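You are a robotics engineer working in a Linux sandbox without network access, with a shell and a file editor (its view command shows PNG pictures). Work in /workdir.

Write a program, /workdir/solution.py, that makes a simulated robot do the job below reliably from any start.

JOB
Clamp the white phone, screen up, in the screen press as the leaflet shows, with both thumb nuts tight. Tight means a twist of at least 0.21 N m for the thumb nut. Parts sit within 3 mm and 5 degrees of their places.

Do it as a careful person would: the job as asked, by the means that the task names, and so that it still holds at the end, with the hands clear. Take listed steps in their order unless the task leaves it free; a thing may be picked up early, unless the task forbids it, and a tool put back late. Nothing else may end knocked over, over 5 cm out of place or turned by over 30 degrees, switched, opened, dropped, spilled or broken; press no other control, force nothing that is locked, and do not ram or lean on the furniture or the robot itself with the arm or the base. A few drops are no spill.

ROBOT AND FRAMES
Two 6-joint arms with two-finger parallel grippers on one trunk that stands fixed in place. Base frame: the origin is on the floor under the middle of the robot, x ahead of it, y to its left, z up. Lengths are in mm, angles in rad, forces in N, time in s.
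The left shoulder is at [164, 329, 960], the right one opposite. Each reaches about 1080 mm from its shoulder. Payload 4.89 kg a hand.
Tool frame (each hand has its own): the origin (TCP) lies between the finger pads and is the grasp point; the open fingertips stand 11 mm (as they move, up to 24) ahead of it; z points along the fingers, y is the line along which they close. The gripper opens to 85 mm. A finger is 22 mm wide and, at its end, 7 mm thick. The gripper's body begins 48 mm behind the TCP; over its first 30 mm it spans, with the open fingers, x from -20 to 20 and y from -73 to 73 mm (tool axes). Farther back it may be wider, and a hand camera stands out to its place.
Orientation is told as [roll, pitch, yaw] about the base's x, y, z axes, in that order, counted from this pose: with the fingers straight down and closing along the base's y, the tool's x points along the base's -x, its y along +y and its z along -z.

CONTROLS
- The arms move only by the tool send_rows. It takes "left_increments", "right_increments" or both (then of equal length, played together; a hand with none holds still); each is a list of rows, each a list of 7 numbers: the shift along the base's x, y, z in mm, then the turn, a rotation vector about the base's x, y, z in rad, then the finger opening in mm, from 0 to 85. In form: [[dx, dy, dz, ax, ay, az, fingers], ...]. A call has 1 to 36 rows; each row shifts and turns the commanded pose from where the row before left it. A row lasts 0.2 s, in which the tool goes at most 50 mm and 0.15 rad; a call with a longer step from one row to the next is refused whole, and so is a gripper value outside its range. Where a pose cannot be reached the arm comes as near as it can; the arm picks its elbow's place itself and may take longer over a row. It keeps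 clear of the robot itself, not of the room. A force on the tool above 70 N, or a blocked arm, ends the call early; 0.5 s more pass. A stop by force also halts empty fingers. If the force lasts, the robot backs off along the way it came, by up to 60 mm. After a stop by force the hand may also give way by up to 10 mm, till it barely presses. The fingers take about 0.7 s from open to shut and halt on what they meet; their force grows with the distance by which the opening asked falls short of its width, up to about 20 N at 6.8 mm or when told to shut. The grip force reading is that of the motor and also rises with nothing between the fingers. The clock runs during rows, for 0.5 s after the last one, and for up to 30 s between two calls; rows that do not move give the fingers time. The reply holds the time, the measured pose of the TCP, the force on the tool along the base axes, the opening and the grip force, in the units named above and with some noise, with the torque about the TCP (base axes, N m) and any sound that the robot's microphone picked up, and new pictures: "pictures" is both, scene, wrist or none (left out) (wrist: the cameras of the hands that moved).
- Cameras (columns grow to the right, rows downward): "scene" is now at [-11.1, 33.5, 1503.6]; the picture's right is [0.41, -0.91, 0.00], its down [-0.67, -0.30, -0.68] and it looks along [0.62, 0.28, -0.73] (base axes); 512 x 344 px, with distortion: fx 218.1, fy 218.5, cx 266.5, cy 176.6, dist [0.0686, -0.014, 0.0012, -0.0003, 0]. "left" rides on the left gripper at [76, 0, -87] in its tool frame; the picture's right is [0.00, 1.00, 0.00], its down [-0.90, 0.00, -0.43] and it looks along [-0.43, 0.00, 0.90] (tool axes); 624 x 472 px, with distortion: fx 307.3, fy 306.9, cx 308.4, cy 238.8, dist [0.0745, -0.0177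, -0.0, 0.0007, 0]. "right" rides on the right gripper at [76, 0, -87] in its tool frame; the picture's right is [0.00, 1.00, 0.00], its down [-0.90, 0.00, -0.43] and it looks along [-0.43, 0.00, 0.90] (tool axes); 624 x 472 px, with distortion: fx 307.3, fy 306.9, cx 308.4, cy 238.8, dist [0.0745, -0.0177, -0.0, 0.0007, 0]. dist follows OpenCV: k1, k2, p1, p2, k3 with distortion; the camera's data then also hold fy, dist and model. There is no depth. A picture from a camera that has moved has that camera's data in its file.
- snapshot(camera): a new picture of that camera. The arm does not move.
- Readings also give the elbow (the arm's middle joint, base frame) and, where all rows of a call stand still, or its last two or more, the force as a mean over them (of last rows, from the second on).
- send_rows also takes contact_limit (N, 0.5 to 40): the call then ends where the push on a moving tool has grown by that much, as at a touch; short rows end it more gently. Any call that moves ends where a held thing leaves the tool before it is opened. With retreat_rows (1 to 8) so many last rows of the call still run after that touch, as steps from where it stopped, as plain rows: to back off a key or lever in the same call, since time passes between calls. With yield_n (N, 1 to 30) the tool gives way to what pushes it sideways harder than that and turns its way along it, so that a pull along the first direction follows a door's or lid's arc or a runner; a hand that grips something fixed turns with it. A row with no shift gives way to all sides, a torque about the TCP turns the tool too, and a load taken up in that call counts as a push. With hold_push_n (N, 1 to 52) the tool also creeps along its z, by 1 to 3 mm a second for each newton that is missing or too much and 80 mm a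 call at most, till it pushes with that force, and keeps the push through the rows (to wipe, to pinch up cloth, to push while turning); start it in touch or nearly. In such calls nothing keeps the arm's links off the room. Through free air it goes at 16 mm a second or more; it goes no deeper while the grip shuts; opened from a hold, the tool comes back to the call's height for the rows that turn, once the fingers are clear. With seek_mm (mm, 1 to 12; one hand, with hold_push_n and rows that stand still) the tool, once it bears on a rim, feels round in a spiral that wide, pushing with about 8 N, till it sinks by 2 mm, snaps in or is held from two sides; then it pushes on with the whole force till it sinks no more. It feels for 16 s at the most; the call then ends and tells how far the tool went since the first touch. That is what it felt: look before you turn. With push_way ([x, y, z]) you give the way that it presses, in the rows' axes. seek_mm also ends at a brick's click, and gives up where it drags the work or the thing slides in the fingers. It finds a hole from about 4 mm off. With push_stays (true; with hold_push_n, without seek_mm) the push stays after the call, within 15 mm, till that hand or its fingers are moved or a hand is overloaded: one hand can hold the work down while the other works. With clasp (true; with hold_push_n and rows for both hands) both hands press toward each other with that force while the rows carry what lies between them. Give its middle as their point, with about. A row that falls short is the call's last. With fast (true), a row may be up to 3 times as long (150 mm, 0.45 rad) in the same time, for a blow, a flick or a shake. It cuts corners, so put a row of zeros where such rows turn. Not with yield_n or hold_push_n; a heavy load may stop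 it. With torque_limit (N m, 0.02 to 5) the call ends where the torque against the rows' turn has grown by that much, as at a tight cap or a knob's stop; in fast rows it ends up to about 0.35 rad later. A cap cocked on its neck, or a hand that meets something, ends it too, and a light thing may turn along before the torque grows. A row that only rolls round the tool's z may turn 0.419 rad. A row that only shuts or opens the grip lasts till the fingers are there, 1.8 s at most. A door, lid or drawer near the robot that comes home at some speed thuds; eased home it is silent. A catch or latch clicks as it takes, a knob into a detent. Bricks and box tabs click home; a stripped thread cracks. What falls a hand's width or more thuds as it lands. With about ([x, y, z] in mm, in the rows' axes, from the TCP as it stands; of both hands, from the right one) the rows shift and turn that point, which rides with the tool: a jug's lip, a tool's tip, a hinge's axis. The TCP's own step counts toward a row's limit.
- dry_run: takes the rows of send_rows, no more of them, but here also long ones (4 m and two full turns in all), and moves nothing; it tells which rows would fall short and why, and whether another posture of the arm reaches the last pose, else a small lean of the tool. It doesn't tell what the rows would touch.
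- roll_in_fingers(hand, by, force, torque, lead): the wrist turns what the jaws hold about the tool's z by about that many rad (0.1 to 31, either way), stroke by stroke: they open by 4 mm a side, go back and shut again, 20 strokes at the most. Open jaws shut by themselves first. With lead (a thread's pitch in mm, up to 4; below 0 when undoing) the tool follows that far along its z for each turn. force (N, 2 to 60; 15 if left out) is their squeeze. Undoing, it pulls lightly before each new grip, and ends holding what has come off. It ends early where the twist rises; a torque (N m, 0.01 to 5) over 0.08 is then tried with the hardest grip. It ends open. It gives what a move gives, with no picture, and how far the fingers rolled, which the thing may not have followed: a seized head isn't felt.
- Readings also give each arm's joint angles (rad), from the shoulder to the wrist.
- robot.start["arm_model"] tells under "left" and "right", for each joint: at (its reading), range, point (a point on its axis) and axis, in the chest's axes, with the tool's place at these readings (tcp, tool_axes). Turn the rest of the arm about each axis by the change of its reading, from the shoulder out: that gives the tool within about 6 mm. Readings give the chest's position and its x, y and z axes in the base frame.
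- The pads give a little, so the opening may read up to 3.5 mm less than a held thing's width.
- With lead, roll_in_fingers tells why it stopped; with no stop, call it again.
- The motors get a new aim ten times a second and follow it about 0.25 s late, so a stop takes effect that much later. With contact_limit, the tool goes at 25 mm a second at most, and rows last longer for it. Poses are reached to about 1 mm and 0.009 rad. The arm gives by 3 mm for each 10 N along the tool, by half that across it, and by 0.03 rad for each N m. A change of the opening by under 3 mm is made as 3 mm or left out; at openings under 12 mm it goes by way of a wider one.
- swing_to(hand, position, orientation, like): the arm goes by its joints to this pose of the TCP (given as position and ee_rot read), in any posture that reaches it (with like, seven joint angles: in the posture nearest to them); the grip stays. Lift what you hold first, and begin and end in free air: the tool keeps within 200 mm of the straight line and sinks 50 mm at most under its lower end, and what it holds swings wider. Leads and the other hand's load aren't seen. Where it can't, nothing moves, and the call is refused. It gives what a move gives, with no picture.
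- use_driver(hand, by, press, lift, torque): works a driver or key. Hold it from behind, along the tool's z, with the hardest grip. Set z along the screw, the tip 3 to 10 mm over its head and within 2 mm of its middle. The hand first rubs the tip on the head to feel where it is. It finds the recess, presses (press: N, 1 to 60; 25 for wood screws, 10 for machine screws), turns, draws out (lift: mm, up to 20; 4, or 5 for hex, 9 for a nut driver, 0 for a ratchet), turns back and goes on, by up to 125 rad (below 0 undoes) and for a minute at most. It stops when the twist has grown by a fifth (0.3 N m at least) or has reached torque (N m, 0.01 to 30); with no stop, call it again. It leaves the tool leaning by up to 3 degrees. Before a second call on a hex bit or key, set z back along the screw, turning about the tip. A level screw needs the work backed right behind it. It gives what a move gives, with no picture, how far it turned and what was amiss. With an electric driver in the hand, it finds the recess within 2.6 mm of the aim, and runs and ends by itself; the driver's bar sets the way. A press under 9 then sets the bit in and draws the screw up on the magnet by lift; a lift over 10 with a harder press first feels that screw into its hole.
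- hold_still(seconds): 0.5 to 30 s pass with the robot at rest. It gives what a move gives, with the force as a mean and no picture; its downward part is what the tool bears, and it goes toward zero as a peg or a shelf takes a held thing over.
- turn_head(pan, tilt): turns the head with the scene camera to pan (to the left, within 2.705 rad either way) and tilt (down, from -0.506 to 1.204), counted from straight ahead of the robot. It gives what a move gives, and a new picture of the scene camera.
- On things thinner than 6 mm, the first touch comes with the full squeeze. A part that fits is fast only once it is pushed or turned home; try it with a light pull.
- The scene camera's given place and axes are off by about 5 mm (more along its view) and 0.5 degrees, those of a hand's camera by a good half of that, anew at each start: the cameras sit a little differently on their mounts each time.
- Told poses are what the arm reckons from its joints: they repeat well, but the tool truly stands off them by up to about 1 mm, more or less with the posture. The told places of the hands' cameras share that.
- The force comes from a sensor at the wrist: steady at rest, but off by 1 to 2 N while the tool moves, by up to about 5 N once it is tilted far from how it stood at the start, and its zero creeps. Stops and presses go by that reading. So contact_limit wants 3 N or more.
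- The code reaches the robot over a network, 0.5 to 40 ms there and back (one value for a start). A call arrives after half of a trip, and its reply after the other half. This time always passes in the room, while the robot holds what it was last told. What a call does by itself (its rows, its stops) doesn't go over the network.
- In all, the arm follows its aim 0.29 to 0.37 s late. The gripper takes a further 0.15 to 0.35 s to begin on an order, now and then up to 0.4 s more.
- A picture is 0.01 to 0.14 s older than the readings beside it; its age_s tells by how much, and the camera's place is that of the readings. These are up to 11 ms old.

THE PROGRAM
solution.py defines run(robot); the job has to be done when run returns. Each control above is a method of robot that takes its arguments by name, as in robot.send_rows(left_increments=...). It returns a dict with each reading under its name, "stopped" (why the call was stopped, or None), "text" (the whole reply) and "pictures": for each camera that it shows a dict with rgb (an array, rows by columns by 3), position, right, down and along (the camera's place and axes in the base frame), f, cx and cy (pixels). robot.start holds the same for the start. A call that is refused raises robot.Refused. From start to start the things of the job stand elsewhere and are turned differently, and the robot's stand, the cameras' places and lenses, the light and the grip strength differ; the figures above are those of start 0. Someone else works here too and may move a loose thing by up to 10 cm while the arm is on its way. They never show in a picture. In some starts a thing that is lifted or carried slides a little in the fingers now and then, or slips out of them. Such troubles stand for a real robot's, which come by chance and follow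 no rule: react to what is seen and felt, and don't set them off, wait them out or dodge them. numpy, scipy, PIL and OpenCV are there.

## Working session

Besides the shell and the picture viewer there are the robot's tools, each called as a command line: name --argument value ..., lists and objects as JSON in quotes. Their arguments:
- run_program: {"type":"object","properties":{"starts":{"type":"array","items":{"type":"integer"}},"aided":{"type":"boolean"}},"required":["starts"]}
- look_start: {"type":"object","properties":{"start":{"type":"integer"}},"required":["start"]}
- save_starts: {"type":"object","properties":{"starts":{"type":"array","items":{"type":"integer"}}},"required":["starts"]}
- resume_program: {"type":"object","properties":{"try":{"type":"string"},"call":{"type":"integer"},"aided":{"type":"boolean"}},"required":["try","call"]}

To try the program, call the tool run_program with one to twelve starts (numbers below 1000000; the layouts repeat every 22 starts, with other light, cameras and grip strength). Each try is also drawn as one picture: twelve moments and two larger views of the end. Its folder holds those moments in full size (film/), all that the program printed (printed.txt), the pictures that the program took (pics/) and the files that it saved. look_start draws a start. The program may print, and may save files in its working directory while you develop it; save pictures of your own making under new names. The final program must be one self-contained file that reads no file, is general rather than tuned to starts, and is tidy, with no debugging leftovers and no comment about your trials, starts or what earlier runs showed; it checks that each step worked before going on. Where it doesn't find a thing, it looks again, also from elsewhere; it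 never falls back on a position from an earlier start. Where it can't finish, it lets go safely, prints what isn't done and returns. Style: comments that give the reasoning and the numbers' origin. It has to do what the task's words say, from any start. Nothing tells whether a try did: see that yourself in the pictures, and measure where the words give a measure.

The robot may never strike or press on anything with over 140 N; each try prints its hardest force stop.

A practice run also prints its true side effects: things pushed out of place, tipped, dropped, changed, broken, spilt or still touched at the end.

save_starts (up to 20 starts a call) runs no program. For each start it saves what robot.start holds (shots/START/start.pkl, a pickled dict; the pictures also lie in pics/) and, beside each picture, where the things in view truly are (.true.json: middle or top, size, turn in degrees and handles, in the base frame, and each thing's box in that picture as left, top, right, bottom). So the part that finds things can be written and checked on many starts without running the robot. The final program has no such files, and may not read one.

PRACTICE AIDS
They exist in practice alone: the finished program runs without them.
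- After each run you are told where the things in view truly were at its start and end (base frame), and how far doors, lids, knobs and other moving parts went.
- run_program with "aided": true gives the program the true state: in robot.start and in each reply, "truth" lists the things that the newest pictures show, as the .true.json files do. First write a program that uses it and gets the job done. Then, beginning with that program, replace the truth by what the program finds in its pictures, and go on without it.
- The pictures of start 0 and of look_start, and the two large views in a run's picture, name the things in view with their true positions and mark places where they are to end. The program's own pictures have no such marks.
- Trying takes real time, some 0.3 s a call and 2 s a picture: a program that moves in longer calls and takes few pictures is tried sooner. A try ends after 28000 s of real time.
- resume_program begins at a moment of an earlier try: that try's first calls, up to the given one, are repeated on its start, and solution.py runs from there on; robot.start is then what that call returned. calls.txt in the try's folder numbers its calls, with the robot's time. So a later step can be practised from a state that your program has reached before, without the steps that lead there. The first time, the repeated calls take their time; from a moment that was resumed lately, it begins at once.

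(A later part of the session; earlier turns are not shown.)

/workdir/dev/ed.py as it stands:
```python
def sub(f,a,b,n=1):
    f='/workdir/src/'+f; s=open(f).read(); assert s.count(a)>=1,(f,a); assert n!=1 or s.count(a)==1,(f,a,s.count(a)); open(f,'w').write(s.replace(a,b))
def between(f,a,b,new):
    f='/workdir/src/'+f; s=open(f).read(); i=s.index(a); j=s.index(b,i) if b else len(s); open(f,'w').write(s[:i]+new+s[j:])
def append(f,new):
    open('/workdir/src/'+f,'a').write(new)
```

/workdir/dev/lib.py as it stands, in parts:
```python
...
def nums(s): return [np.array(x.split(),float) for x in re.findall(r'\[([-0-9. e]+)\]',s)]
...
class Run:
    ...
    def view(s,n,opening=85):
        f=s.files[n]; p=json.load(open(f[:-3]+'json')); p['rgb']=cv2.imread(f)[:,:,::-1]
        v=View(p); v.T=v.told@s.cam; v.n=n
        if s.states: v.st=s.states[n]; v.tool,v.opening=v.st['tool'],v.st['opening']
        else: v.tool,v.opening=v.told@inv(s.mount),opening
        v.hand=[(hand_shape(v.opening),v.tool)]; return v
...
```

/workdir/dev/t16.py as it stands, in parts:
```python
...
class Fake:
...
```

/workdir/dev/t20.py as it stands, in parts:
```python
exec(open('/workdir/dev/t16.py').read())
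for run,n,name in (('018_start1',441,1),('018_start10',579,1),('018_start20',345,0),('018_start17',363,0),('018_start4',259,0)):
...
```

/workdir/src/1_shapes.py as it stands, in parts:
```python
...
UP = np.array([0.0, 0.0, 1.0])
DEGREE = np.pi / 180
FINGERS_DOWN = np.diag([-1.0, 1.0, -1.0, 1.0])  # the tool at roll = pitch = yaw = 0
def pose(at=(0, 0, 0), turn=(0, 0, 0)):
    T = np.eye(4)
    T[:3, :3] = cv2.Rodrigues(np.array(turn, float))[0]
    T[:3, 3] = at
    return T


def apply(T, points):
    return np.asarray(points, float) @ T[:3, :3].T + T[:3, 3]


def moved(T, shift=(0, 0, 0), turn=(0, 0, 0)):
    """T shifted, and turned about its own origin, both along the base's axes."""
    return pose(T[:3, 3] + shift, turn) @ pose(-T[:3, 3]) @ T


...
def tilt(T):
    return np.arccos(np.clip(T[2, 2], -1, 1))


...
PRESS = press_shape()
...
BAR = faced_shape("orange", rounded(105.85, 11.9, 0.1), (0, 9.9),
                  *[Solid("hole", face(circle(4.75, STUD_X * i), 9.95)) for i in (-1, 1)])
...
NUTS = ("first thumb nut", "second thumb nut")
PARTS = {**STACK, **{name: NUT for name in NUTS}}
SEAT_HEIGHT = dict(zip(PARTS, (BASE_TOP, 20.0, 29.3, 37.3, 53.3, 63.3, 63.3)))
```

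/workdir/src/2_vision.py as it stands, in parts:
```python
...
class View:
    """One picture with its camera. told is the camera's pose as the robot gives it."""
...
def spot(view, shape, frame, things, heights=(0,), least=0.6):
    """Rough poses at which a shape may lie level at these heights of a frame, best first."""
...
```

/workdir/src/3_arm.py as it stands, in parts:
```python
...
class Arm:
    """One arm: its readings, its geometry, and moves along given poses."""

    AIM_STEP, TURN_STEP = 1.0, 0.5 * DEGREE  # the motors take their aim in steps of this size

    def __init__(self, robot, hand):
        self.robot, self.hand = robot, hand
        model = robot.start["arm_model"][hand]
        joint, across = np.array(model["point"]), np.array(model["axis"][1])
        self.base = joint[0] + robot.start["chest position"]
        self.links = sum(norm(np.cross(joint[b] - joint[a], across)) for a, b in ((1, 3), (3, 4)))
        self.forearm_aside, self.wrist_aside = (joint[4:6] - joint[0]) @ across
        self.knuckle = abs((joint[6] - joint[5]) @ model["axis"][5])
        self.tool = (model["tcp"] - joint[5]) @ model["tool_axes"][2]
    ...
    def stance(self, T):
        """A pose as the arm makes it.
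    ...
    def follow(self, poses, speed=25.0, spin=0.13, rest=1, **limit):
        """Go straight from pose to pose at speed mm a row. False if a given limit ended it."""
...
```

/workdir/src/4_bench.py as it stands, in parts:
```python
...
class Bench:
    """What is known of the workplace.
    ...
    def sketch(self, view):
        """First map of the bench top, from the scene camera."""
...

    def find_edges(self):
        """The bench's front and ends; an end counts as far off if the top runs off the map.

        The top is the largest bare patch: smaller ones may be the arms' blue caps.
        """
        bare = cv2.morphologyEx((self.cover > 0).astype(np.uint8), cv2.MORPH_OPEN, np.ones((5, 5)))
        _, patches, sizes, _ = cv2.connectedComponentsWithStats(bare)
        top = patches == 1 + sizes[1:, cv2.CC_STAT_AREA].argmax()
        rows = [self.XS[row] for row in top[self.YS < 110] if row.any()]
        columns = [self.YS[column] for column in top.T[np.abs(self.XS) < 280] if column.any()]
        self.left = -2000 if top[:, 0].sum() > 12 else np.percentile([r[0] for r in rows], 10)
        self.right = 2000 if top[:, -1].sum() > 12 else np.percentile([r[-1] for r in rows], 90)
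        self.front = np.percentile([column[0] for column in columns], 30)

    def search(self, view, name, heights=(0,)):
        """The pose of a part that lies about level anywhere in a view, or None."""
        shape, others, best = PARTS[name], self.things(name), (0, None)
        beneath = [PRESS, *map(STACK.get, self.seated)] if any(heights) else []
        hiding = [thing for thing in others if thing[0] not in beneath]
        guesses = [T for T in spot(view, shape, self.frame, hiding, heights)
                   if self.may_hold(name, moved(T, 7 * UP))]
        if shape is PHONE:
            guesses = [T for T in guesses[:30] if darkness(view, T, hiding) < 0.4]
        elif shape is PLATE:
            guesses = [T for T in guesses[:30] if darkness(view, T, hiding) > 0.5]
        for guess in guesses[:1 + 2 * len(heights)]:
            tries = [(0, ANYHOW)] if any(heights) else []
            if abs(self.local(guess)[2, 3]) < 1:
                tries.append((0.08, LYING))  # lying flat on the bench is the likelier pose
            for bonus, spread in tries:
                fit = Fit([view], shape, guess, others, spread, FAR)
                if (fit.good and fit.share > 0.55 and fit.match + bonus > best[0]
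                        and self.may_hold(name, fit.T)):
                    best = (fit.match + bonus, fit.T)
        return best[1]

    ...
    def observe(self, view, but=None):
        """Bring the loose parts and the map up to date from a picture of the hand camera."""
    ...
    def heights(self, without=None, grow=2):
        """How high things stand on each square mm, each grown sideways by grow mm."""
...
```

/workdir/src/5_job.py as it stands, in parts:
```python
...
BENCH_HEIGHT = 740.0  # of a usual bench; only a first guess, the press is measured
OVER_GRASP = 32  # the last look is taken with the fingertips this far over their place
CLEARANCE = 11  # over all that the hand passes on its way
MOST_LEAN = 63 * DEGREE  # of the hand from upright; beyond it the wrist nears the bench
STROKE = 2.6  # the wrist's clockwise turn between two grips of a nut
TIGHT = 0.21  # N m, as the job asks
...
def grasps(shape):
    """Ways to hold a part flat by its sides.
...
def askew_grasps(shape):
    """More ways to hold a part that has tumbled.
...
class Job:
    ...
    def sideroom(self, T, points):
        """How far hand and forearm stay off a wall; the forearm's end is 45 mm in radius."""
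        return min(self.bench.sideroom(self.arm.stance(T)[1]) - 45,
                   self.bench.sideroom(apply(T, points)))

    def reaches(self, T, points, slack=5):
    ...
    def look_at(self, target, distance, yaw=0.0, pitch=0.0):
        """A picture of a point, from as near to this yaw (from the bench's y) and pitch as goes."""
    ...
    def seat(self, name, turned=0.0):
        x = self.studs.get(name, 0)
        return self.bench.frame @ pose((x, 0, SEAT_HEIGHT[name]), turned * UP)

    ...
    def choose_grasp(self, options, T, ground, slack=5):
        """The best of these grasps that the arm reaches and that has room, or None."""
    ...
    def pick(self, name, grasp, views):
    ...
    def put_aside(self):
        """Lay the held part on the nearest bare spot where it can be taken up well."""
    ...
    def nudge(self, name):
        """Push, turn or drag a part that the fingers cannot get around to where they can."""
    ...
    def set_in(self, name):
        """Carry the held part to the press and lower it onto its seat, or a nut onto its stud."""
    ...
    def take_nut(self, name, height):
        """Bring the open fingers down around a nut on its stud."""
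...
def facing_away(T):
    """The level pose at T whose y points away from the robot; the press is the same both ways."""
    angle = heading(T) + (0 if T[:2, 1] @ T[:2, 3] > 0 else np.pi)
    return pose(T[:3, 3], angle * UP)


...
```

```bash
cd /workdir && grep -n "edges\|leant\|!!" runs/030_start102/log.txt | cut -c1-260 | head -30; echo; grep -n "edges\|leant\|!!" runs/030_start111/log.txt | cut -c1-260 | head -30; cat dev/t16.py; cat dev/t22.py; cat dev/t23.py; cat dev/x_drop.py
```

```text
1:   5.8 #1   find_press right press [ 866.15 -203.46  740.  ] [  0.    0.  -87.7] leaflet [ 60. 190.   0.] [0. 0. 6.] edges -2000 376.0 -278.0
2:  39.1 #13  measure_press press [ 869.1  -216.29  741.11] [  0.   -0.  -90.2] leaflet [ 52. 186.   0.] [0.  0.  7.5] edges -2000 376.0 -278.0 cam [ 3.23 -1.69 -5.97] [ 0.4 -0.2  0.3]
3:  55.3 #17  survey () edges -2000 376.0 -270.0 red pad [ 916. -431.  738.]; green pad [775. -77. 741.]; phone [ 959. -232.  741.]; pressure  [ 708. -445.  741.]; bridge ba [ 651. -245.  741.]; first thu [ 825. -516.  741.]; second th [697.  16. 741.]
44: 180.1 #89      send_rows {} ['the right forearm leant on something, up to 18 N'] [709.4, -444.7, 793.9]  F [0.2, -0.3, 0.2] T [0.07, 0.02, 0.01] 85.2
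45: 181.5 #91      send_rows {} ['the right forearm leant on something, up to 29 N'] [707.9, -444.0, 793.2]  F [0.0, -0.3, -0.2] T [0.06, -0.01, 0.01] 71.2
46: 182.6 #92      send_rows {} ['the right forearm leant on something, up to 36 N', 'hardest press of base, trunk or arm so far: 36 N'] [709.1, -442.4, 786.2]  F [-0.2, -0.2, -0.1] T [0.06, -0.05, -0.01] 71.2
47: 183.6 #93      send_rows {} ['the right forearm leant on something, up to 53 N', 'hardest press of base, trunk or arm so far: 53 N'] [709.7, -442.8, 785.6]  F [-0.4, -0.3, 0.1] T [0.07, -0.08, 0.02] 71.2
48: 183.6 #93  !! follow the arm fell short
49: 184.8 #94      send_rows {} ['the right forearm leant on something, up to 53 N', 'hardest press of base, trunk or arm so far: 53 N'] [709.7, -442.7, 785.6]  F [-0.1, 0.1, 0.1] T [0.02, -0.04, 0.01] 71.2
50: 185.9 #95      send_rows {} ['the right forearm leant on something, up to 72 N', 'hardest press of base, trunk or arm so far: 69 N', 'stopped in row 3 (right hand): the arm was blocked (forearm on something outside); the commanded pose is now the measured 
51: 185.9 #95  !! follow stopped in row 3 (right hand): the arm was blocked (forearm on something outside); the commanded pose is now the measure
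52: 187.1 #96      send_rows {} ['the right forearm leant on something, up to 10 N', 'hardest press of base, trunk or arm so far: 69 N'] [704.7, -441.6, 785.0]  F [0.3, 0.0, -0.4] T [0.03, 0.0, 0.02] 71.2
53: 188.5 #97      send_rows {} ['the right forearm leant on something, up to 19 N', 'hardest press of base, trunk or arm so far: 69 N'] [704.8, -441.5, 816.5]  F [-0.4, -0.1, -0.4] T [0.02, -0.08, -0.01] 71.2
55: 189.6 #98      send_rows {} ['the right forearm leant on something, up to 9 N', 'hardest press of base, trunk or arm so far: 69 N'] [704.6, -441.5, 816.4]  F [-0.1, -0.1, -0.5] T [0.03, -0.03, -0.01] 85.2
56: 193.3 #99      send_rows {} ['the right forearm leant on something, up to 13 N', 'hardest press of base, trunk or arm so far: 69 N'] [725.0, -427.3, 864.3]  F [0.1, 0.0, -0.8] T [0.01, 0.01, 0.0] 85.2
58: 197.2 #101     send_rows {} ['the right forearm leant on something, up to 18 N', 'hardest press of base, trunk or arm so far: 69 N'] [707.9, -443.1, 794.0]  F [0.1, -0.5, -0.1] T [0.1, 0.02, 0.01] 85.2
59: 198.7 #103     send_rows {} ['the right forearm leant on something, up to 19 N', 'hardest press of base, trunk or arm so far: 69 N'] [707.7, -443.2, 793.6]  F [0.1, -0.2, 0.3] T [0.04, 0.02, 0.01] 71.2
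60: 199.7 #104     send_rows {} ['the right forearm leant on something, up to 51 N', 'hardest press of base, trunk or arm so far: 69 N'] [707.2, -442.1, 785.3]  F [0.0, -0.1, -0.2] T [0.02, -0.01, 0.01] 71.2
61: 200.7 #105     send_rows {} ['the right forearm leant on something, up to 59 N', 'hardest press of base, trunk or arm so far: 69 N'] [707.7, -442.5, 785.3]  F [0.1, -0.2, 0.0] T [0.05, 0.01, 0.0] 71.2
62: 201.7 #106     send_rows {} ['the right forearm leant on something, up to 75 N', 'hardest press of base, trunk or arm so far: 74 N', 'stopped in row 2 (right hand): the arm was blocked (forearm on something outside); the commanded pose is now the measured 
63: 201.7 #106 !! follow stopped in row 2 (right hand): the arm was blocked (forearm on something outside); the commanded pose is now the measure
64: 202.9 #107     send_rows {} ['the right forearm leant on something, up to 29 N', 'hardest press of base, trunk or arm so far: 74 N'] [709.3, -442.2, 784.4]  F [-0.1, 0.1, -0.1] T [0.0, -0.02, 0.0] 71.2
65: 204.4 #108     send_rows {} ['the right forearm leant on something, up to 27 N', 'hardest press of base, trunk or arm so far: 74 N'] [708.8, -442.2, 816.8]  F [-0.3, -0.3, -0.8] T [0.06, -0.05, -0.01] 71.2
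67: 205.7 #109     send_rows {} ['the right forearm leant on something, up to 15 N', 'hardest press of base, trunk or arm so far: 74 N'] [709.6, -442.3, 817.0]  F [-0.2, -0.3, -0.8] T [0.05, -0.03, -0.01] 85.2
68: 209.4 #110     send_rows {} ['the right forearm leant on something, up to 11 N', 'hardest press of base, trunk or arm so far: 74 N'] [724.6, -427.9, 863.8]  F [-0.6, -0.3, -0.7] T [0.03, -0.09, 0.0] 85.2
70: 213.2 #112     send_rows {} ['the right forearm leant on something, up to 7 N', 'hardest press of base, trunk or arm so far: 74 N'] [708.3, -443.5, 792.6]  F [-0.3, -0.4, 0.2] T [0.08, -0.05, 0.01] 85.2
71: 214.7 #114     send_rows {} ['the right forearm leant on something, up to 8 N', 'hardest press of base, trunk or arm so far: 74 N'] [708.3, -443.5, 792.5]  F [-0.3, 0.0, -0.1] T [0.02, -0.05, 0.01] 71.2
72: 215.8 #115     send_rows {} ['the right forearm leant on something, up to 21 N', 'hardest press of base, trunk or arm so far: 74 N'] [708.2, -443.3, 785.4]  F [-0.6, -0.4, -0.2] T [0.07, -0.08, 0.01] 71.2
73: 216.8 #116     send_rows {} ['the right forearm leant on something, up to 47 N', 'hardest press of base, trunk or arm so far: 74 N'] [708.8, -442.2, 785.0]  F [-0.7, -0.4, -0.1] T [0.07, -0.12, 0.01] 71.2
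74: 217.8 #117     send_rows {} ['the right forearm leant on something, up to 59 N', 'hardest press of base, trunk or arm so far: 74 N'] [709.6, -442.8, 785.0]  F [-0.1, -0.3, 0.0] T [0.06, -0.04, 0.0] 71.2

1:   5.6 #1   find_press right press [ 850.91 -213.03  740.  ] [  0.    0.  -89.7] leaflet [-72. 174.   0.] [0. 0. 6.] edges -2000 366.0 -262.0
2:  38.1 #13  measure_press press [ 867.79 -214.84  740.55] [  0.   -0.  -89.8] leaflet [-82. 178.   0.] [0. 0. 6.] edges -2000 366.0 -262.0 cam [ 1.65  0.74 -1.46] [-0.1  0.2  0.2]
3:  53.8 #17  survey () edges -2000 368.0 -270.0 green pad [850.   3. 739.]; red pad [ 821. -463.  739.]; pressure  [ 762. -302.  739.]; first thu [ 953. -103.  739.]; second th [ 740. -171.  739.]; phone [714. -61. 741.]; bridge ba [ 642. -211.  740.]
9:  74.0 #29  !! follow stopped in row 14 (right hand): the held thing left the tool; the commanded pose is now the measured one
39: 191.6 #90      send_rows {} ['the right forearm leant on something, up to 35 N'] [817.2, -460.6, 773.8]  F [1.2, 0.9, 1.6] T [-0.08, 0.27, -0.08] 71.1
40: 192.6 #91      send_rows {} ['the right forearm leant on something, up to 27 N'] [817.0, -460.6, 773.4]  F [0.8, 0.7, 1.8] T [-0.05, 0.23, -0.05] 71.1
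41: 193.6 #92      send_rows {} ['the right forearm leant on something, up to 39 N', 'hardest press of base, trunk or arm so far: 35 N'] [817.5, -461.4, 772.4]  F [1.2, 0.6, 1.3] T [-0.05, 0.23, -0.05] 71.1
42: 194.6 #93      send_rows {} ['the right forearm leant on something, up to 50 N', 'hardest press of base, trunk or arm so far: 50 N'] [816.6, -460.2, 770.3]  F [1.3, 0.7, 1.5] T [-0.05, 0.26, -0.05] 71.1
43: 195.8 #94      send_rows {'contact_limit': 8} ['the right forearm leant on something, up to 56 N', 'hardest press of base, trunk or arm so far: 50 N'] [816.8, -460.6, 768.4]  F [0.9, 0.8, 1.4] T [-0.07, 0.21, -0.06] 71.1
44: 195.8 #94  !! pick the fingers met something over the red pad
45: 197.0 #95      send_rows {} ['the right forearm leant on something, up to 52 N', 'hardest press of base, trunk or arm so far: 52 N'] [816.8, -460.5, 768.2]  F [1.1, 1.2, 1.4] T [-0.11, 0.23, -0.09] 71.1
46: 198.0 #96      send_rows {} ['the right forearm leant on something, up to 62 N', 'hardest press of base, trunk or arm so far: 59 N', 'stopped in row 3 (right hand): the arm was blocked (forearm on something outside); the commanded pose is now the measured 
47: 198.0 #96  !! follow stopped in row 3 (right hand): the arm was blocked (forearm on something outside); the commanded pose is now the measure
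48: 199.2 #97      send_rows {} ['the right forearm leant on something, up to 11 N', 'hardest press of base, trunk or arm so far: 59 N'] [813.6, -459.4, 768.6]  F [1.0, 1.2, 1.3] T [-0.12, 0.22, -0.1] 71.1
49: 200.6 #98      send_rows {} ['the right forearm leant on something, up to 10 N', 'hardest press of base, trunk or arm so far: 59 N'] [814.0, -458.6, 800.0]  F [0.8, 0.7, 0.9] T [-0.08, 0.15, -0.08] 71.1
56: 212.3 #105     send_rows {} ['the right forearm leant on something, up to 22 N', 'hardest press of base, trunk or arm so far: 59 N'] [817.5, -460.9, 772.3]  F [1.1, 1.2, 1.8] T [-0.11, 0.25, -0.08] 71.1
57: 213.3 #106     send_rows {} ['the right forearm leant on something, up to 24 N', 'hardest press of base, trunk or arm so far: 59 N'] [817.5, -460.8, 772.0]  F [1.1, 0.9, 2.0] T [-0.06, 0.26, -0.06] 71.1
58: 214.3 #107     send_rows {} ['the right forearm leant on something, up to 36 N', 'hardest press of base, trunk or arm so far: 59 N'] [817.6, -460.8, 771.9]  F [0.9, 0.9, 1.9] T [-0.08, 0.24, -0.06] 71.1
59: 215.3 #108     send_rows {} ['the right forearm leant on something, up to 42 N', 'hardest press of base, trunk or arm so far: 59 N'] [817.7, -460.7, 771.9]  F [1.1, 0.9, 1.5] T [-0.09, 0.23, -0.07] 71.1
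60: 216.7 #109     send_rows {'contact_limit': 8} ['the right forearm leant on something, up to 50 N', 'hardest press of base, trunk or arm so far: 59 N'] [817.8, -461.1, 769.1]  F [0.8, 0.9, 1.8] T [-0.07, 0.22, -0.07] 71.1
61: 216.7 #109 !! pick the fingers met something over the red pad
62: 217.9 #110     send_rows {} ['the right forearm leant on something, up to 42 N', 'hardest press of base, trunk or arm so far: 59 N'] [817.8, -461.1, 769.1]  F [0.9, 1.1, 1.4] T [-0.1, 0.2, -0.09] 71.1
63: 219.0 #111     send_rows {} ['the right forearm leant on something, up to 72 N', 'hardest press of base, trunk or arm so far: 62 N', 'stopped in row 3 (right hand): the arm was blocked; the commanded pose is now the measured one'] [815.8, -460.3, 770.7]  F
64: 219.0 #111 !! follow stopped in row 3 (right hand): the arm was blocked; the commanded pose is now the measured one
65: 220.2 #112     send_rows {} ['the right forearm leant on something, up to 7 N', 'hardest press of base, trunk or arm so far: 62 N'] [815.8, -460.3, 770.3]  F [1.2, 1.2, 1.3] T [-0.11, 0.23, -0.1] 71.1
66: 221.6 #113     send_rows {} ['the right forearm leant on something, up to 13 N', 'hardest press of base, trunk or arm so far: 62 N'] [815.9, -459.3, 802.5]  F [0.7, 0.9, 1.3] T [-0.08, 0.17, -0.08] 71.1
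71: 230.4 #117     send_rows {} ['the right forearm leant on something, up to 13 N', 'hardest press of base, trunk or arm so far: 62 N'] [816.2, -460.0, 798.1]  F [0.8, 0.8, 1.4] T [-0.07, 0.19, -0.06] 85.1
72: 231.8 #119     send_rows {} ['the right forearm leant on something, up to 15 N', 'hardest press of base, trunk or arm so far: 62 N'] [815.5, -460.9, 797.7]  F [1.0, 0.9, 1.5] T [-0.08, 0.22, -0.08] 71.1
73: 233.2 #120     send_rows {} ['the right forearm leant on something, up to 36 N', 'hardest press of base, trunk or arm so far: 62 N'] [816.8, -460.6, 774.0]  F [1.1, 0.9, 1.8] T [-0.07, 0.25, -0.07] 71.1
74: 234.2 #121     send_rows {} ['the right forearm leant on something, up to 26 N', 'hardest press of base, trunk or arm so far: 62 N'] [816.8, -460.4, 773.5]  F [0.7, 0.8, 1.3] T [-0.06, 0.16, -0.05] 71.1
sys_argv=__import__('sys').argv; __import__('sys').argv=['x']
exec(open('/workdir/dev/t15.py').read())
class Fake:
    class Refused(Exception): pass
    def __init__(s,start,hand):
        s.start=start; s.h=hand; s.T=P(start[hand+'_position'],np.degrees(start[hand+'_ee_rot'])); s.trace=[]; s.block=0
    def send_rows(s,**k):
        for r in k[s.h+'_increments']:
            assert norm(r[:3])<=50 and norm(r[3:6])<=0.15 and 0<=r[6]<=85,r
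            s.T=moved(s.T,r[:3],r[3:6]); s.trace.append(s.T@FINGERS_DOWN)
        h=s.h
        return {'stopped':None,h+'_position':s.T[:3,3],h+'_ee_rot':Rotation.from_matrix(s.T[:3,:3]).as_euler('xyz'),h+'_opening':max(r[6],s.block),h+'_force':[0]*3,h+'_ft_torque':[0]*3}
def job_at(run,n):
    r=Run(run); j=Job(Fake(_st,r.hand)); j.arm=Arm(j.robot,r.hand); j.bench=bench_at(r,n); j.r=r
    j.robot.T=r.states[n]['tool']@FINGERS_DOWN; j.arm.T=j.arm.aim=r.states[n]['tool']
    j.last_look=lambda name,views: j.bench.loose[name]; j.measure_held=lambda v:None; j.picture=lambda:None
    return j
def act(j,name):
    b=j.bench; T=b.loose[name]; sh=PARTS[name]; t=time.time()
    g=j.choose_grasp(grasps(sh)+(askew_grasps(sh) if tilt(T)>5*DEGREE else []),T,b.heights(name))
    print(name,'at',S(b.local(T)))
    if g:
        print('  grasp',round(g.cost,1),g.exact,g.askew,round(g.width,1),S(g.T@FINGERS_DOWN),'tool',S(b.local(T@g.T)@FINGERS_DOWN))
        j.robot.block=g.width; j.pick(name,g,[]); j.put_aside(); j.robot.block=0; j.arm.set_fingers(85); print('  laid',S(b.local(b.loose[name])),'stance',np.degrees(j.arm.stance(j.arm.T)[0][3:]).round())
    else:
        try: j.nudge(name); print('  pushed to',S(b.local(b.loose[name])),'tool',S(b.local(j.arm.T)@FINGERS_DOWN))
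        except Setback as e: print('  ',e)
    print('   t',round(time.time()-t,1))
if len(sys_argv)>1:
  for run,n in (('017_start17',19),('017_start21',19),('017_start6',51)):
    j=job_at(run,n); act(j,'green pad')
    if run!='017_start6': act(j,'green pad')
  j=job_at('017_start6',51); b=j.bench
  for p,e in (((0,-57,21),(45,0,0)),((0,57,21),(-45,0,0)),((0,-48,26),(62,0,0)),((0,0,26.5),(29,0,0)),((0,0,26.5),(-29,0,0)),((10,0,27),(0,-13,0)),((0,-20,41),(0,0,4))):
    b.loose['green pad']=b.frame@P(p,e); act(j,'green pad')
  for p,e in (((-90,-90,15),(180,0,0)),((-90,-90,14.3),(90,0,30)),((-90,70,15),(180,0,0)),((-95,-30,27),(180,0,0)),((-95,-30,12),(0,0,0)),((95,30,26.3),(90,0,0))):
    b.loose[NUTS[0]]=b.frame@P(p,e); act(j,NUTS[0])
  b.loose['bridge bar']=b.frame@P((0,-200,12),(90,0,0)); act(j,'bridge bar')
exec(open('/workdir/dev/lib.py').read())
import os
ims=[]
for s in (sys.argv[1:] or sorted(os.listdir('/workdir/shots'),key=int)):
    st=pickle.load(open(f'/workdir/shots/{s}/start.pkl','rb')); v=View(st['pictures']['scene'])
    f=spot(v,PRESS,pose(BENCH_HEIGHT*UP),[],least=0.35)
    if not f: print(s,'none'); continue
    b=Bench(facing_away(f[0])); b.sketch(v); b.find_leaflet([v])
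    odd=not(b.left==-2000 and 352<b.right<380 and -280<b.front<-260) or b.leaflet is None
    if odd or sys.argv[1:]:
        print(s,S(b.frame),b.left,b.right,b.front,b.leaflet is not None and S(b.local(b.leaflet)))
        c=sample(v.rgb,v.grid(b.frame,b.XS,b.YS,0)).astype(np.uint8)[::-1,:,::-1]
        ims+=[c,cv2.cvtColor((b.cover[::-1]>0).astype(np.uint8)*255,cv2.COLOR_GRAY2BGR)]
if ims: save(ims[:8],2)
exec(open('/workdir/dev/lib.py').read())
import os
rows=[]
for s in sorted(os.listdir('/workdir/shots'),key=int):
    st=pickle.load(open(f'/workdir/shots/{s}/start.pkl','rb')); v=View(st['pictures']['scene'])
    f=spot(v,PRESS,pose(BENCH_HEIGHT*UP),[],least=0.35)
    if not f: print(s,'none'); continue
    b=Bench(facing_away(f[0])); b.sketch(v); b.find_leaflet([v]); bare=b.cover>0
    c=sample(v.rgb,v.grid(b.frame,b.XS,b.YS,0)); hsv=cv2.cvtColor(c,cv2.COLOR_RGB2HSV)
    rows.append((int(s)%22,int(s),bare[:,:50].mean()*100,bare[:,-50:].mean()*100,b.right,b.front,*np.median(hsv[bare],0),*b.frame[:2,3],np.degrees(heading(b.frame)),*(b.local(b.leaflet)[:2,3] if b.leaflet is not None else (0,0))))
r=np.array(sorted(rows)); print(len(r)); print(r.min(0)); print(r.max(0)); print(r[np.isin(r[:,0],(0,15))].round(0))
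for k in range(22): q=r[r[:,0]==k]; print(k,np.ptp(q[:,9:],axis=0).round(),end=';')

# ---- DEV: deliberate drops near the press, to practise recovery
_D = dict(armed=None, count={}, rng=None, job=None)
_set_in = Job.set_in; _follow = Arm.follow
DROPS = {n: 0 for n in STACK}; DROPS.update({"pressure plate": 1, "bridge bar": 1, NUTS[0]: 2, NUTS[1]: 2})
def _si(j, name):
    if _D['rng'] is None: _D['rng'] = np.random.default_rng(int(abs(j.bench.frame[:3, 3].sum()) * 1000))
    if _D['count'].get(name, 0) < DROPS[name]:
        _D['count'][name] = _D['count'].get(name, 0) + 1; _D['armed'] = name; _D['job'] = j
    return _set_in(j, name)
def _fo(arm, poses, **k):
    if not _D['armed'] or len(poses) < 4: return _follow(arm, poses, **k)
    j = _D['job']; name = _D['armed']; _D['armed'] = None
    dense = []
    for i, (a, b) in enumerate(zip(poses, poses[1:])):
        n = int(norm((b - a)[:3, 3]) / 4) + 1
        dense += [(i, moved(a, (b - a)[:3, 3] * s / n, turn_between(a, b) * s / n)) for s in range(1, n + 1)]
    def near(T):
        p = np.abs(apply(j.bench.local(T @ j.in_hand), PARTS[name].underside())); return ((p[:, 0] < 112) & (p[:, 1] < 46)).any()
    zone = [d for d in dense if near(d[1])]
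    i, T = zone[int(_D['rng'].random() * len(zone) * 0.85)]
    LOG('DROP', name, _s(j.bench.local(T @ j.in_hand)))
    _follow(arm, poses[:i + 1] + [T], rest=0)
    arm.set_fingers(PARTS[name].width + 5); arm.set_fingers(0)
    raise Setback('practice drop')
Job.set_in = _si; Arm.follow = _fo
_is = Job.is_seated
Job.is_seated = lambda j, n, T, spare=2.0: _is(j, n, T, 9.2 if n in NUTS else spare)
Job.tighten = lambda j: True
Job.inspect = lambda j: True
```

```bash
cd /workdir && cat dev/t15.py | head -40; ls shots | tr '\n' ' '; ls shots/1 shots/1/pics; cat shots/1/pics/*scene.true.json | head -c 3500
```

```text
exec(open('/workdir/dev/lib.py').read())
def bench_at(r,n):
    """rebuild the bench as it was at snapshot n"""
    st=r.states[n]; b=Bench(r.frame); b.leaflet=st['leaflet']
    f=sorted(glob.glob(r.d+'/pics/*_scene.png'))[0]; p=json.load(open(f[:-3]+'json')); p['rgb']=cv2.imread(f)[:,:,::-1]
    b.sketch(View(p)); b.left,b.right,b.front=st['edges']
    for k in r.snaps[:8]: b.observe(r.view(k))
    b.loose=dict(st['loose']); b.seated=dict(st['seated']); return b
if __name__=='__main__' and len(sys.argv)>3:
    r=Run(sys.argv[1]); name=[k for k in PARTS if k.startswith(sys.argv[2])][0]; ns=[int(a) for a in sys.argv[3:]]
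    b=bench_at(r,ns[0]); vs=[r.view(n) for n in ns]
    t=time.time(); maps=[b.traces(v,name) for v in vs]; g=b.glimpse(vs,name); print(S(b.local(g)),time.time()-t)
    sil=Silhouettes(vs,maps,PARTS[name])
    for k in range(3):
        t=time.time(); T=sil.best(b.frame,b.local(g)[:2,3],(0,np.pi) if PARTS[name].round else (-1.6,1.6)); f=Fit(vs,PARTS[name],T,b.things(name),ANYHOW/5)
        print(S(b.local(T)),sil.sums(T),round(time.time()-t,1),'|',S(b.local(f.T)),f.share,f.match)
    save([draw(v,[(PARTS[name],T)],z=1) for v in vs]+[cv2.cvtColor(((m+1)*127).astype(np.uint8),cv2.COLOR_GRAY2BGR) for m in maps],len(vs))
0 1 10 100 101 102 103 104 105 106 107 108 109 11 110 111 112 113 114 115 116 117 118 119 12 120 121 122 123 124 125 126 127 128 129 13 130 131 132 133 134 135 136 137 138 139 14 140 141 142 143 147 15 154 16 169 17 176 18 19 191 198 2 20 21 213 220 235 242 257 26 264 279 286 3 301 4 5 6 7 8 9 shots/1:
pics
start.pkl

shots/1/pics:
000_left.json
000_left.png
000_left.true.json
000_right.json
000_right.png
000_right.true.json
000_scene.json
000_scene.png
000_scene.true.json
{"time_s": 0.0, "things": [{"name": "green pad", "centre": [849.0, 2.0, 744.0], "size": [132.0, 60.0, 8.0], "yaw": -23.0, "tilt": 0, "foot_top_z": [740.0, 748.0], "box": [197, 163, 219, 185]}, {"name": "white phone", "centre": [714.0, -61.0, 745.0], "size": [132.0, 60.0, 10.0], "yaw": 93.0, "tilt": 0, "foot_top_z": [740.0, 749.0], "box": [210, 184, 244, 202]}, {"name": "red pad", "centre": [820.0, -464.0, 744.0], "size": [132.0, 60.0, 8.0], "yaw": 172.0, "tilt": 0, "foot_top_z": [740.0, 748.0], "box": [299, 150, 318, 170]}, {"name": "pressure plate", "centre": [762.0, -302.0, 748.0], "size": [132.0, 60.0, 16.0], "yaw": 123.0, "tilt": 0, "foot_top_z": [740.0, 756.0], "box": [265, 164, 293,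 185]}, {"name": "bridge bar", "centre": [642.0, -211.0, 745.0], "size": [212.0, 24.0, 10.0], "yaw": 96.0, "tilt": 0, "foot_top_z": [740.0, 750.0], "box": [241, 189, 292, 208]}, {"name": "thumb nut", "centre": [952.0, -103.0, 747.0], "size": [29.0, 29.0, 15.0], "yaw": -47.0, "tilt": 0, "foot_top_z": [740.0, 755.0], "box": [224, 152, 231, 158]}, {"name": "thumb nut", "centre": [739.0, -171.0, 747.0], "size": [29.0, 29.0, 15.0], "yaw": 139.0, "tilt": 0, "foot_top_z": [740.0, 755.0], "box": [248, 179, 255, 186]}]}
```

```bash
cd /workdir && mkdir -p old/v20 && cp src/*.py old/v20/ && python3 - <<'E'
exec(open('/workdir/dev/ed.py').read())
between('4_bench.py','    def find_edges(self):','    def search(','''    def find_edges(self):
        """The bench's front and ends. Its top is the largest bare patch; others are arms' caps."""
        bare = cv2.morphologyEx((self.cover > 0).astype(np.uint8), cv2.MORPH_OPEN, np.ones((5, 5)))
        _, patches, sizes, _ = cv2.connectedComponentsWithStats(bare)
        top = patches == 1 + sizes[1:, cv2.CC_STAT_AREA].argmax()
        columns = [self.YS[column] for column in top.T[np.abs(self.XS) < 280] if column.any()]
        self.front = np.percentile([column[0] for column in columns], 30)
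        self.left, self.right = (side * self.extent(top, side) for side in (-1, 1))

    def extent(self, top, side):
        """How far the top reaches to the left (-1) or right (1); very far if off the map.

        Only the hand camera marks cells as covered. Where it has not seen the end, the scene
        camera's figure has to do, less the 10 mm by which that may be too large.
        """
        top, cover, xs = top[:, ::side], self.cover[:, ::side], side * self.XS[::side]
        if top[:, -1].sum() > 12:
            return 2000
        rows = np.flatnonzero(top.any(1) & ~top[:, -1] & (self.YS < 110))
        last = len(xs) - 1 - top[rows, ::-1].argmax(1)
        rough = np.percentile(xs[last], 90)
        seen = (cover[rows, last + 1] < 0) & (np.abs(xs[last] - rough) < 20)
        return np.median(xs[last][seen]) if seen.sum() > 20 else rough - 10

''')
sub('5_job.py','''        """How far hand and forearm stay off a wall; the forearm's end is 45 mm in radius."""
        return min(self.bench.sideroom(self.arm.stance(T)[1]) - 45,
                   self.bench.sideroom(apply(T, points)))
''','''        """How much nearer hand and forearm may come to a wall; a blocked arm grows more wary."""
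        arm, bench = self.arm, self.bench
        room = min(bench.sideroom(arm.stance(T)[1]) - arm.FOREARM_RADIUS,
                   bench.sideroom(apply(T, points)))
        return room - WALL_GAP * (1 + arm.times_blocked)
''')
sub('5_job.py','''CLEARANCE = 11  # over all that the hand passes on its way
''','''CLEARANCE = 11  # over all that the hand passes on its way
WALL_GAP = 8  # the bench's end is measured to 2 mm, and the arm strays by some 3 mm
''')
sub('3_arm.py','''  # the motors take their aim in steps of this size
''','''  # the motors take their aim in steps of this size
    FOREARM_RADIUS = 49  # at its end, where it stands out farthest to the side
''')
E
cat > dev/t29.py <<'E'
"""wall estimate, replayed"""
exec(open('/workdir/dev/lib.py').read())
from multiprocessing import Pool
def one(d):
    r=Run(d); l=[l for l in r.log if 'find_press' in l][0]; v=nums(l)
    f=sorted(glob.glob(r.d+'/pics/*_scene.png'))[0]; p=json.load(open(f[:-3]+'json')); p['rgb']=cv2.imread(f)[:,:,::-1]; sc=View(p)
    b=Bench(facing_away(spot(sc,PRESS,pose(BENCH_HEIGHT*UP),[],least=0.35)[0])); b.sketch(sc); out=[(b.left,b.right)]
    b.frame=r.states[r.snaps[1]]['frame']; b.leaflet=r.states[r.snaps[1]]['leaflet']; v=r.view(r.snaps[0]); v.T=v.told; b.observe(v); b.find_edges(); out.append((b.left,b.right,round(apply(b.frame,(b.right,-250,0))[1])))
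    b.frame=r.frame; b.leaflet=r.leaflet
    for k in r.snaps[:8]: b.observe(r.view(k))
    b.find_edges(); out.append((b.left,b.right,b.front,[round(apply(b.frame,(b.right,y,0))[1],1) for y in (0,-300)]))
    pickle.dump(dict(vars(b),hand=r.hand),open(f'/workdir/dev/benches/{d}.pkl','wb'))
    return d,int(d.split('start')[1])%22,out
import os; os.makedirs('/workdir/dev/benches',exist_ok=True)
cv2.setNumThreads(1)
ds=[d.split('/')[-1] for d in sorted(glob.glob('/workdir/runs/0[23][09]_start*'))]
with Pool(4) as p:
    for o in p.imap(one,ds): print(str(o).replace('np.float64',''))
E
nproc; time python3 dev/t29.py
```

```text
2
('020_start22', 0, [((-284.0), (360.0)), ((-300.0), (360.0), 63), ((-422.2), (370.0), (-270.0), [(233.9), (22.4)])])
('020_start23', 1, [(-2000, (362.0)), (-2000, (362.0), -580), (-2000, (370.0), (-270.0), [(-584.6), (-583.9)])])
('020_start24', 2, [(-2000, (356.0)), (-2000, (356.0), -621), (-2000, (368.0), (-270.0), [(-632.3), (-632.1)])])
('020_start25', 3, [(-2000, (354.0)), (-2000, (354.0), -570), (-2000, (370.0), (-270.0), [(-585.3), (-583.6)])])
('020_start26', 4, [(-2000, (362.0)), (-2000, (362.0), -577), (-2000, (368.0), (-270.0), [(-583.0), (-583.2)])])
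('020_start27', 5, [(-2000, (358.0)), (-2000, (358.0), -670), (-2000, (368.0), (-270.0), [(-683.0), (-682.6)])])
('020_start28', 6, [(-2000, (364.0)), (-2000, (364.0), -582), (-2000, (368.0), (-270.0), [(-582.5), (-582.6)])])
('020_start29', 7, [(-2000, (358.0)), (-2000, (358.0), -572), (-2000, (370.0), (-270.0), [(-584.3), (-585.4)])])
('020_start39', 17, [(-2000, (356.0)), (-2000, (356.0), -572), (-2000, (368.0), (-270.0), [(-582.7), (-581.8)])])
('020_start41', 19, [(-2000, (360.0)), (-2000, (360.0), -678), (-2000, (368.0), (-270.0), [(-683.4), (-684.8)])])
('020_start42', 20, [(-2000, (352.0)), (-2000, (352.0), -566), (-2000, (368.0), (-268.0), [(-582.5), (-583.2)])])
('020_start43', 21, [(-2000, (356.0)), (-2000, (356.0), -569), (-2000, (370.0), (-270.0), [(-583.7), (-582.9)])])
('029_start147', 15, [((-324.0), (368.0)), ((-310.0), (368.0), 60), ((-478.0), (368.0), (-270.0), [(237.2), (24.4)])])
('029_start176', 0, [((-308.0), (360.0)), ((-314.0), (360.0), 69), ((-474.2), (368.0), (-270.0), [(237.5), (24.8)])])
('029_start26', 4, [(-2000, (362.0)), (-2000, (362.0), -577), (-2000, (368.0), (-270.0), [(-583.0), (-583.4)])])
('029_start30', 8, [(-2000, (360.0)), (-2000, (360.0), -578), (-2000, (368.0), (-270.0), [(-582.9), (-582.9)])])
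('029_start31', 9, [(-2000, (368.0)), (-2000, (368.0), -683), (-2000, (368.0), (-270.0), [(-683.1), (-683.2)])])
('029_start32', 10, [(-2000, (354.0)), (-2000, (354.0), -570), (-2000, (368.0), (-270.0), [(-582.9), (-582.4)])])
('029_start33', 11, [(-2000, (356.0)), (-2000, (356.0), -619), (-2000, (370.0), (-270.0), [(-635.0), (-633.4)])])
('029_start34', 12, [(-2000, (360.0)), (-2000, (360.0), -577), (-2000, (368.0), (-270.0), [(-582.8), (-582.9)])])
('029_start35', 13, [(-2000, (360.0)), (-2000, (360.0), -575), (-2000, (368.0), (-270.0), [(-583.0), (-584.5)])])
('029_start36', 14, [(-2000, (360.0)), (-2000, (360.0), -572), (-2000, (368.0), (-270.0), [(-584.0), (-582.3)])])
('029_start38', 16, [(-2000, (360.0)), (-2000, (360.0), -622), (-2000, (370.0), (-270.0), [(-634.3), (-634.1)])])
('029_start40', 18, [(-2000, (362.0)), (-2000, (362.0), -578), (-2000, (368.0), (-270.0), [(-583.4), (-583.9)])])
('030_start100', 12, [(-2000, (368.0)), (-2000, (368.0), -585), (-2000, (368.0), (-270.0), [(-583.1), (-583.0)])])
('030_start101', 13, [(-2000, (368.0)), (-2000, (368.0), -583), (-2000, (368.0), (-270.0), [(-582.2), (-582.6)])])
('030_start102', 14, [(-2000, (366.0)), (-2000, (366.0), -585), (-2000, (370.0), (-270.0), [(-586.3), (-585.2)])])
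('030_start103', 15, [(-2000, (364.0)), (-2000, (364.0), 61), (-2000, (368.0), (-270.0), [(236.8), (24.7)])])
('030_start104', 16, [(-2000, (364.0)), (-2000, (364.0), -630), (-2000, (368.0), (-270.0), [(-632.6), (-632.9)])])
('030_start105', 17, [(-2000, (356.0)), (-2000, (356.0), -570), (-2000, (368.0), (-270.0), [(-581.8), (-581.4)])])
('030_start106', 18, [(-2000, (364.0)), (-2000, (364.0), -580), (-2000, (368.0), (-270.0), [(-582.6), (-582.9)])])
('030_start107', 19, [(-2000, (360.0)), (-2000, (360.0), -675), (-2000, (368.0), (-270.0), [(-682.8), (-683.7)])])
('030_start108', 20, [(-2000, (368.0)), (-2000, (368.0), -581), (-2000, (368.0), (-270.0), [(-582.5), (-580.9)])])
('030_start109', 21, [(-2000, (354.0)), (-2000, (354.0), -563), (-2000, (368.0), (-270.0), [(-582.4), (-582.6)])])
('030_start110', 0, [(-2000, (360.0)), (-2000, (360.0), 64), (-2000, (370.0), (-270.0), [(234.2), (22.4)])])
('030_start111', 1, [(-2000, (356.0)), (-2000, (356.0), -575), (-2000, (368.0), (-270.0), [(-582.8), (-584.0)])])
real	1m40.014s
user	3m14.348s
sys	0m3.225s
```

```bash
cd /workdir && cat > dev/t30.py <<'E'
"""offline: the whole sequence of moves on each recorded bench; argv: gap [moved]"""
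import sys; ARGS=sys.argv[1:]; sys.argv=['x']
exec(open('/workdir/dev/t16.py').read())
from multiprocessing import Pool
WALL_GAP=float(ARGS[0])
def make(f):
    d=pickle.load(open(f,'rb')); h=d.pop('hand'); j=Job(Fake(_st,h)); j.arm=Arm(j.robot,h); j.bench=b=Bench(d['frame']); vars(b).update(d)
    T=b.frame@pose((0,-200,260),np.pi/2*UP)@FINGERS_DOWN; j.robot.T=T@FINGERS_DOWN; j.arm.T=j.arm.aim=T
    j.last_look=lambda name,views: j.bench.loose[name]; j.measure_held=lambda v:None; j.picture=lambda:None
    def lu(name,turned,height):
        goal=moved(j.seat(name,turned),(height-SEAT_HEIGHT[name])*UP)@inv(j.in_hand); j.arm.follow([goal]); return goal
    j.line_up=lu
    return j
def fit_part(j,name):
    b=j.bench; sh=PARTS[name]; s=''
    for k in range(5):
        try:
            T=b.loose[name]; j.look_at(T[:3,3],260 if sh is BAR else 220)
            g=j.choose_grasp(grasps(sh)+(askew_grasps(sh) if tilt(T)>5*DEGREE else []),T,b.heights(name))
            if g is None: j.nudge(name); s+='N'; continue
            j.robot.block=g.width; j.pick(name,g,[])
            if g.exact: j.set_in(name); j.robot.block=0; b.seated[name]=b.loose.pop(name); return s+f'{g.cost:.1f}'
            j.put_aside(); j.robot.block=0; s+=f'R{g.cost:.0f}>'
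        except (Setback,Failure) as e:
            s+=f'[{e}]'; j.held=None; j.robot.block=0; break
    b.loose.pop(name,None); b.seated[name]=j.seat(name); return s+'FAIL'
def one(f):
    j=make(f); out=[]
    for name in PARTS:
        if name not in j.bench.loose: out.append('-'); j.bench.seated[name]=j.seat(name); continue
        out.append(fit_part(j,name))
    for n in NUTS: j.take_nut(n,SEAT_HEIGHT[n]); j.look_at(j.seat(n)[:3,3],220,0,0.45)
    m=min(j.bench.sideroom(j.arm.stance(T)[1])-49 for T in j.robot.trace)
    return f.split('/')[-1][:-4],int(f[:-4].split('start')[1])%22,' | '.join(out),round(float(m),1)
if len(ARGS)==1:
    cv2.setNumThreads(1); fs={}
    for f in sorted(glob.glob('/workdir/dev/benches/*.pkl')): fs[int(f[:-4].split('start')[1])%22]=f
    with Pool(2) as p:
        for o in p.imap(one,[fs[k] for k in sorted(fs)]): print(*o,flush=True)
E
export OMP_NUM_THREADS=1 OPENBLAS_NUM_THREADS=1; time python3 dev/t30.py -4; time python3 dev/t30.py 8
```

```text
030_start110 0 0.0 | 0.0 | 0.0 | 0.0 | 0.0 | 0.0 | 0.0 217.1
030_start111 1 0.0 | 0.0 | R10>2.0 | 0.0 | 0.0 | R7>0.0 | 0.0 -3.1
020_start24 2 [there is no room to take or to push the green pad]FAIL | - | [there is no room to take or to push the red pad]FAIL | 0.0 | 0.0 | [there is no room to take or to push the first thumb nut]FAIL | 0.0 2.4
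020_start25 3 1.0 | 0.0 | 0.0 | 0.0 | 0.0 | 0.0 | 0.0 20.0
029_start26 4 0.0 | 0.0 | 1.0 | 0.0 | 0.0 | R6>0.0 | R5>0.0 6.2
020_start27 5 0.0 | 0.0 | 0.0 | 0.0 | 0.0 | R4>0.0 | 0.0 35.2
020_start28 6 0.5 | - | 0.5 | 0.0 | 0.0 | R6>0.0 | 0.0 10.5
020_start29 7 3.5 | 0.0 | 1.5 | 0.0 | 0.0 | 0.0 | 0.0 7.0
029_start30 8 2.0 | 0.0 | 1.0 | 0.0 | 0.0 | 0.0 | 0.0 -2.1
029_start31 9 0.0 | 0.0 | 0.0 | 0.0 | 0.0 | R4>0.0 | R6>0.0 27.9
029_start32 10 0.0 | 0.0 | 0.5 | 0.0 | 0.0 | 0.0 | 0.0 2.9
029_start33 11 NNNNNFAIL | 0.0 | NNNNNFAIL | NNNNNFAIL | 0.0 | 2.0 | 2.0 6.0
030_start100 12 4.5 | 2.0 | 2.8 | 0.0 | 0.0 | N2.0 | 2.0 6.7
030_start101 13 NNNNNFAIL | NNNNNFAIL | NNNNNFAIL | NNNNNFAIL | 0.0 | NN2.0 | 2.0 -2.1
030_start102 14 0.0 | 2.7 | 2.0 | 0.5 | 0.0 | R6>0.0 | 0.0 -2.1
030_start103 15 0.0 | 0.0 | 0.0 | 0.0 | 0.0 | 0.0 | 0.0 257.7
030_start104 16 0.5 | 0.0 | 0.0 | 0.0 | 0.0 | 0.0 | 0.0 11.5
030_start105 17 NR7>2.0 | 0.0 | 0.5 | 1.5 | 0.0 | R4>0.0 | 0.0 5.4
030_start106 18 4.0 | 0.0 | 1.0 | 0.0 | 0.0 | 0.0 | R4>0.0 -0.0
030_start107 19 1.0 | 0.0 | 0.0 | 0.0 | 0.0 | 0.0 | 0.0 14.2
030_start108 20 R12>2.0 | 0.0 | 0.0 | 0.0 | 0.0 | 0.0 | 0.0 19.5
030_start109 21 N1.5 | 0.0 | 0.0 | 0.0 | 0.0 | 0.0 | R6>0.0 -3.0
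030_start110 0 0.0 | 0.0 | 0.0 | 0.0 | 0.0 | 0.0 | 0.0 217.1
030_start111 1 0.0 | 0.0 | R16>2.0 | 0.0 | 0.0 | R7>0.0 | 0.0 8.3
020_start24 2 [there is no room to take or to push the green pad]FAIL | - | [there is no room to take or to push the red pad]FAIL | 1.3 | 0.0 | [there is no room to take or to push the first thumb nut]FAIL | 0.0 11.4
020_start25 3 1.0 | 0.0 | 0.0 | 0.0 | 0.0 | 0.0 | 0.0 20.0
029_start26 4 0.0 | 0.0 | 1.5 | 0.0 | 0.0 | R6>0.0 | R5>0.0 9.0
020_start27 5 0.0 | 0.0 | 0.0 | 0.0 | 0.0 | R4>0.0 | 0.0 35.2
020_start28 6 0.5 | - | 0.5 | 0.0 | 0.0 | R6>0.0 | 0.0 10.5
020_start29 7 3.5 | 0.0 | 2.0 | 0.5 | 0.0 | 0.0 | 0.0 14.4
029_start30 8 2.0 | 0.0 | 1.5 | 0.0 | 0.0 | R4>0.0 | 0.0 11.4
029_start31 9 0.0 | 0.0 | 0.0 | 0.0 | 0.0 | R4>0.0 | R6>0.0 27.9
029_start32 10 0.0 | 0.0 | 1.0 | 0.0 | 0.0 | 0.0 | 0.0 21.1
029_start33 11 NNNNNFAIL | 0.0 | NNNNNFAIL | NNNNNFAIL | 0.0 | 2.0 | 2.0 16.9
030_start100 12 4.5 | 2.0 | 2.8 | 0.0 | 0.0 | N2.0 | 2.0 8.9
030_start101 13 NNNNNFAIL | NNNNNFAIL | NNNNNFAIL | NNNNNFAIL | 0.0 | NN2.0 | 2.0 15.6
030_start102 14 0.0 | 2.7 | 2.5 | 1.0 | 0.0 | R6>0.0 | 0.0 8.4
030_start103 15 0.0 | 0.0 | 0.0 | 0.0 | 0.0 | 0.0 | 0.0 257.7
030_start104 16 0.5 | 0.0 | 0.0 | 0.0 | 0.0 | 0.0 | 0.0 12.2
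030_start105 17 NR7>2.0 | 0.0 | 1.0 | 1.5 | 0.0 | R4>0.0 | 0.0 11.5
030_start106 18 4.0 | 0.0 | 1.0 | 0.0 | 0.0 | 0.0 | R4>0.0 8.4
030_start107 19 1.0 | 0.0 | 0.0 | 0.0 | 0.0 | 0.0 | 0.0 14.2
030_start108 20 R12>2.0 | 0.0 | 0.0 | 0.0 | 0.0 | 0.0 | 0.0 19.5
030_start109 21 N1.5 | 0.0 | 0.0 | 0.0 | 0.0 | 0.0 | R7>0.0 11.8
real	1m28.225s
user	2m46.157s
sys	0m4.363s

real	1m31.128s
user	2m52.569s
sys	0m4.447s
```

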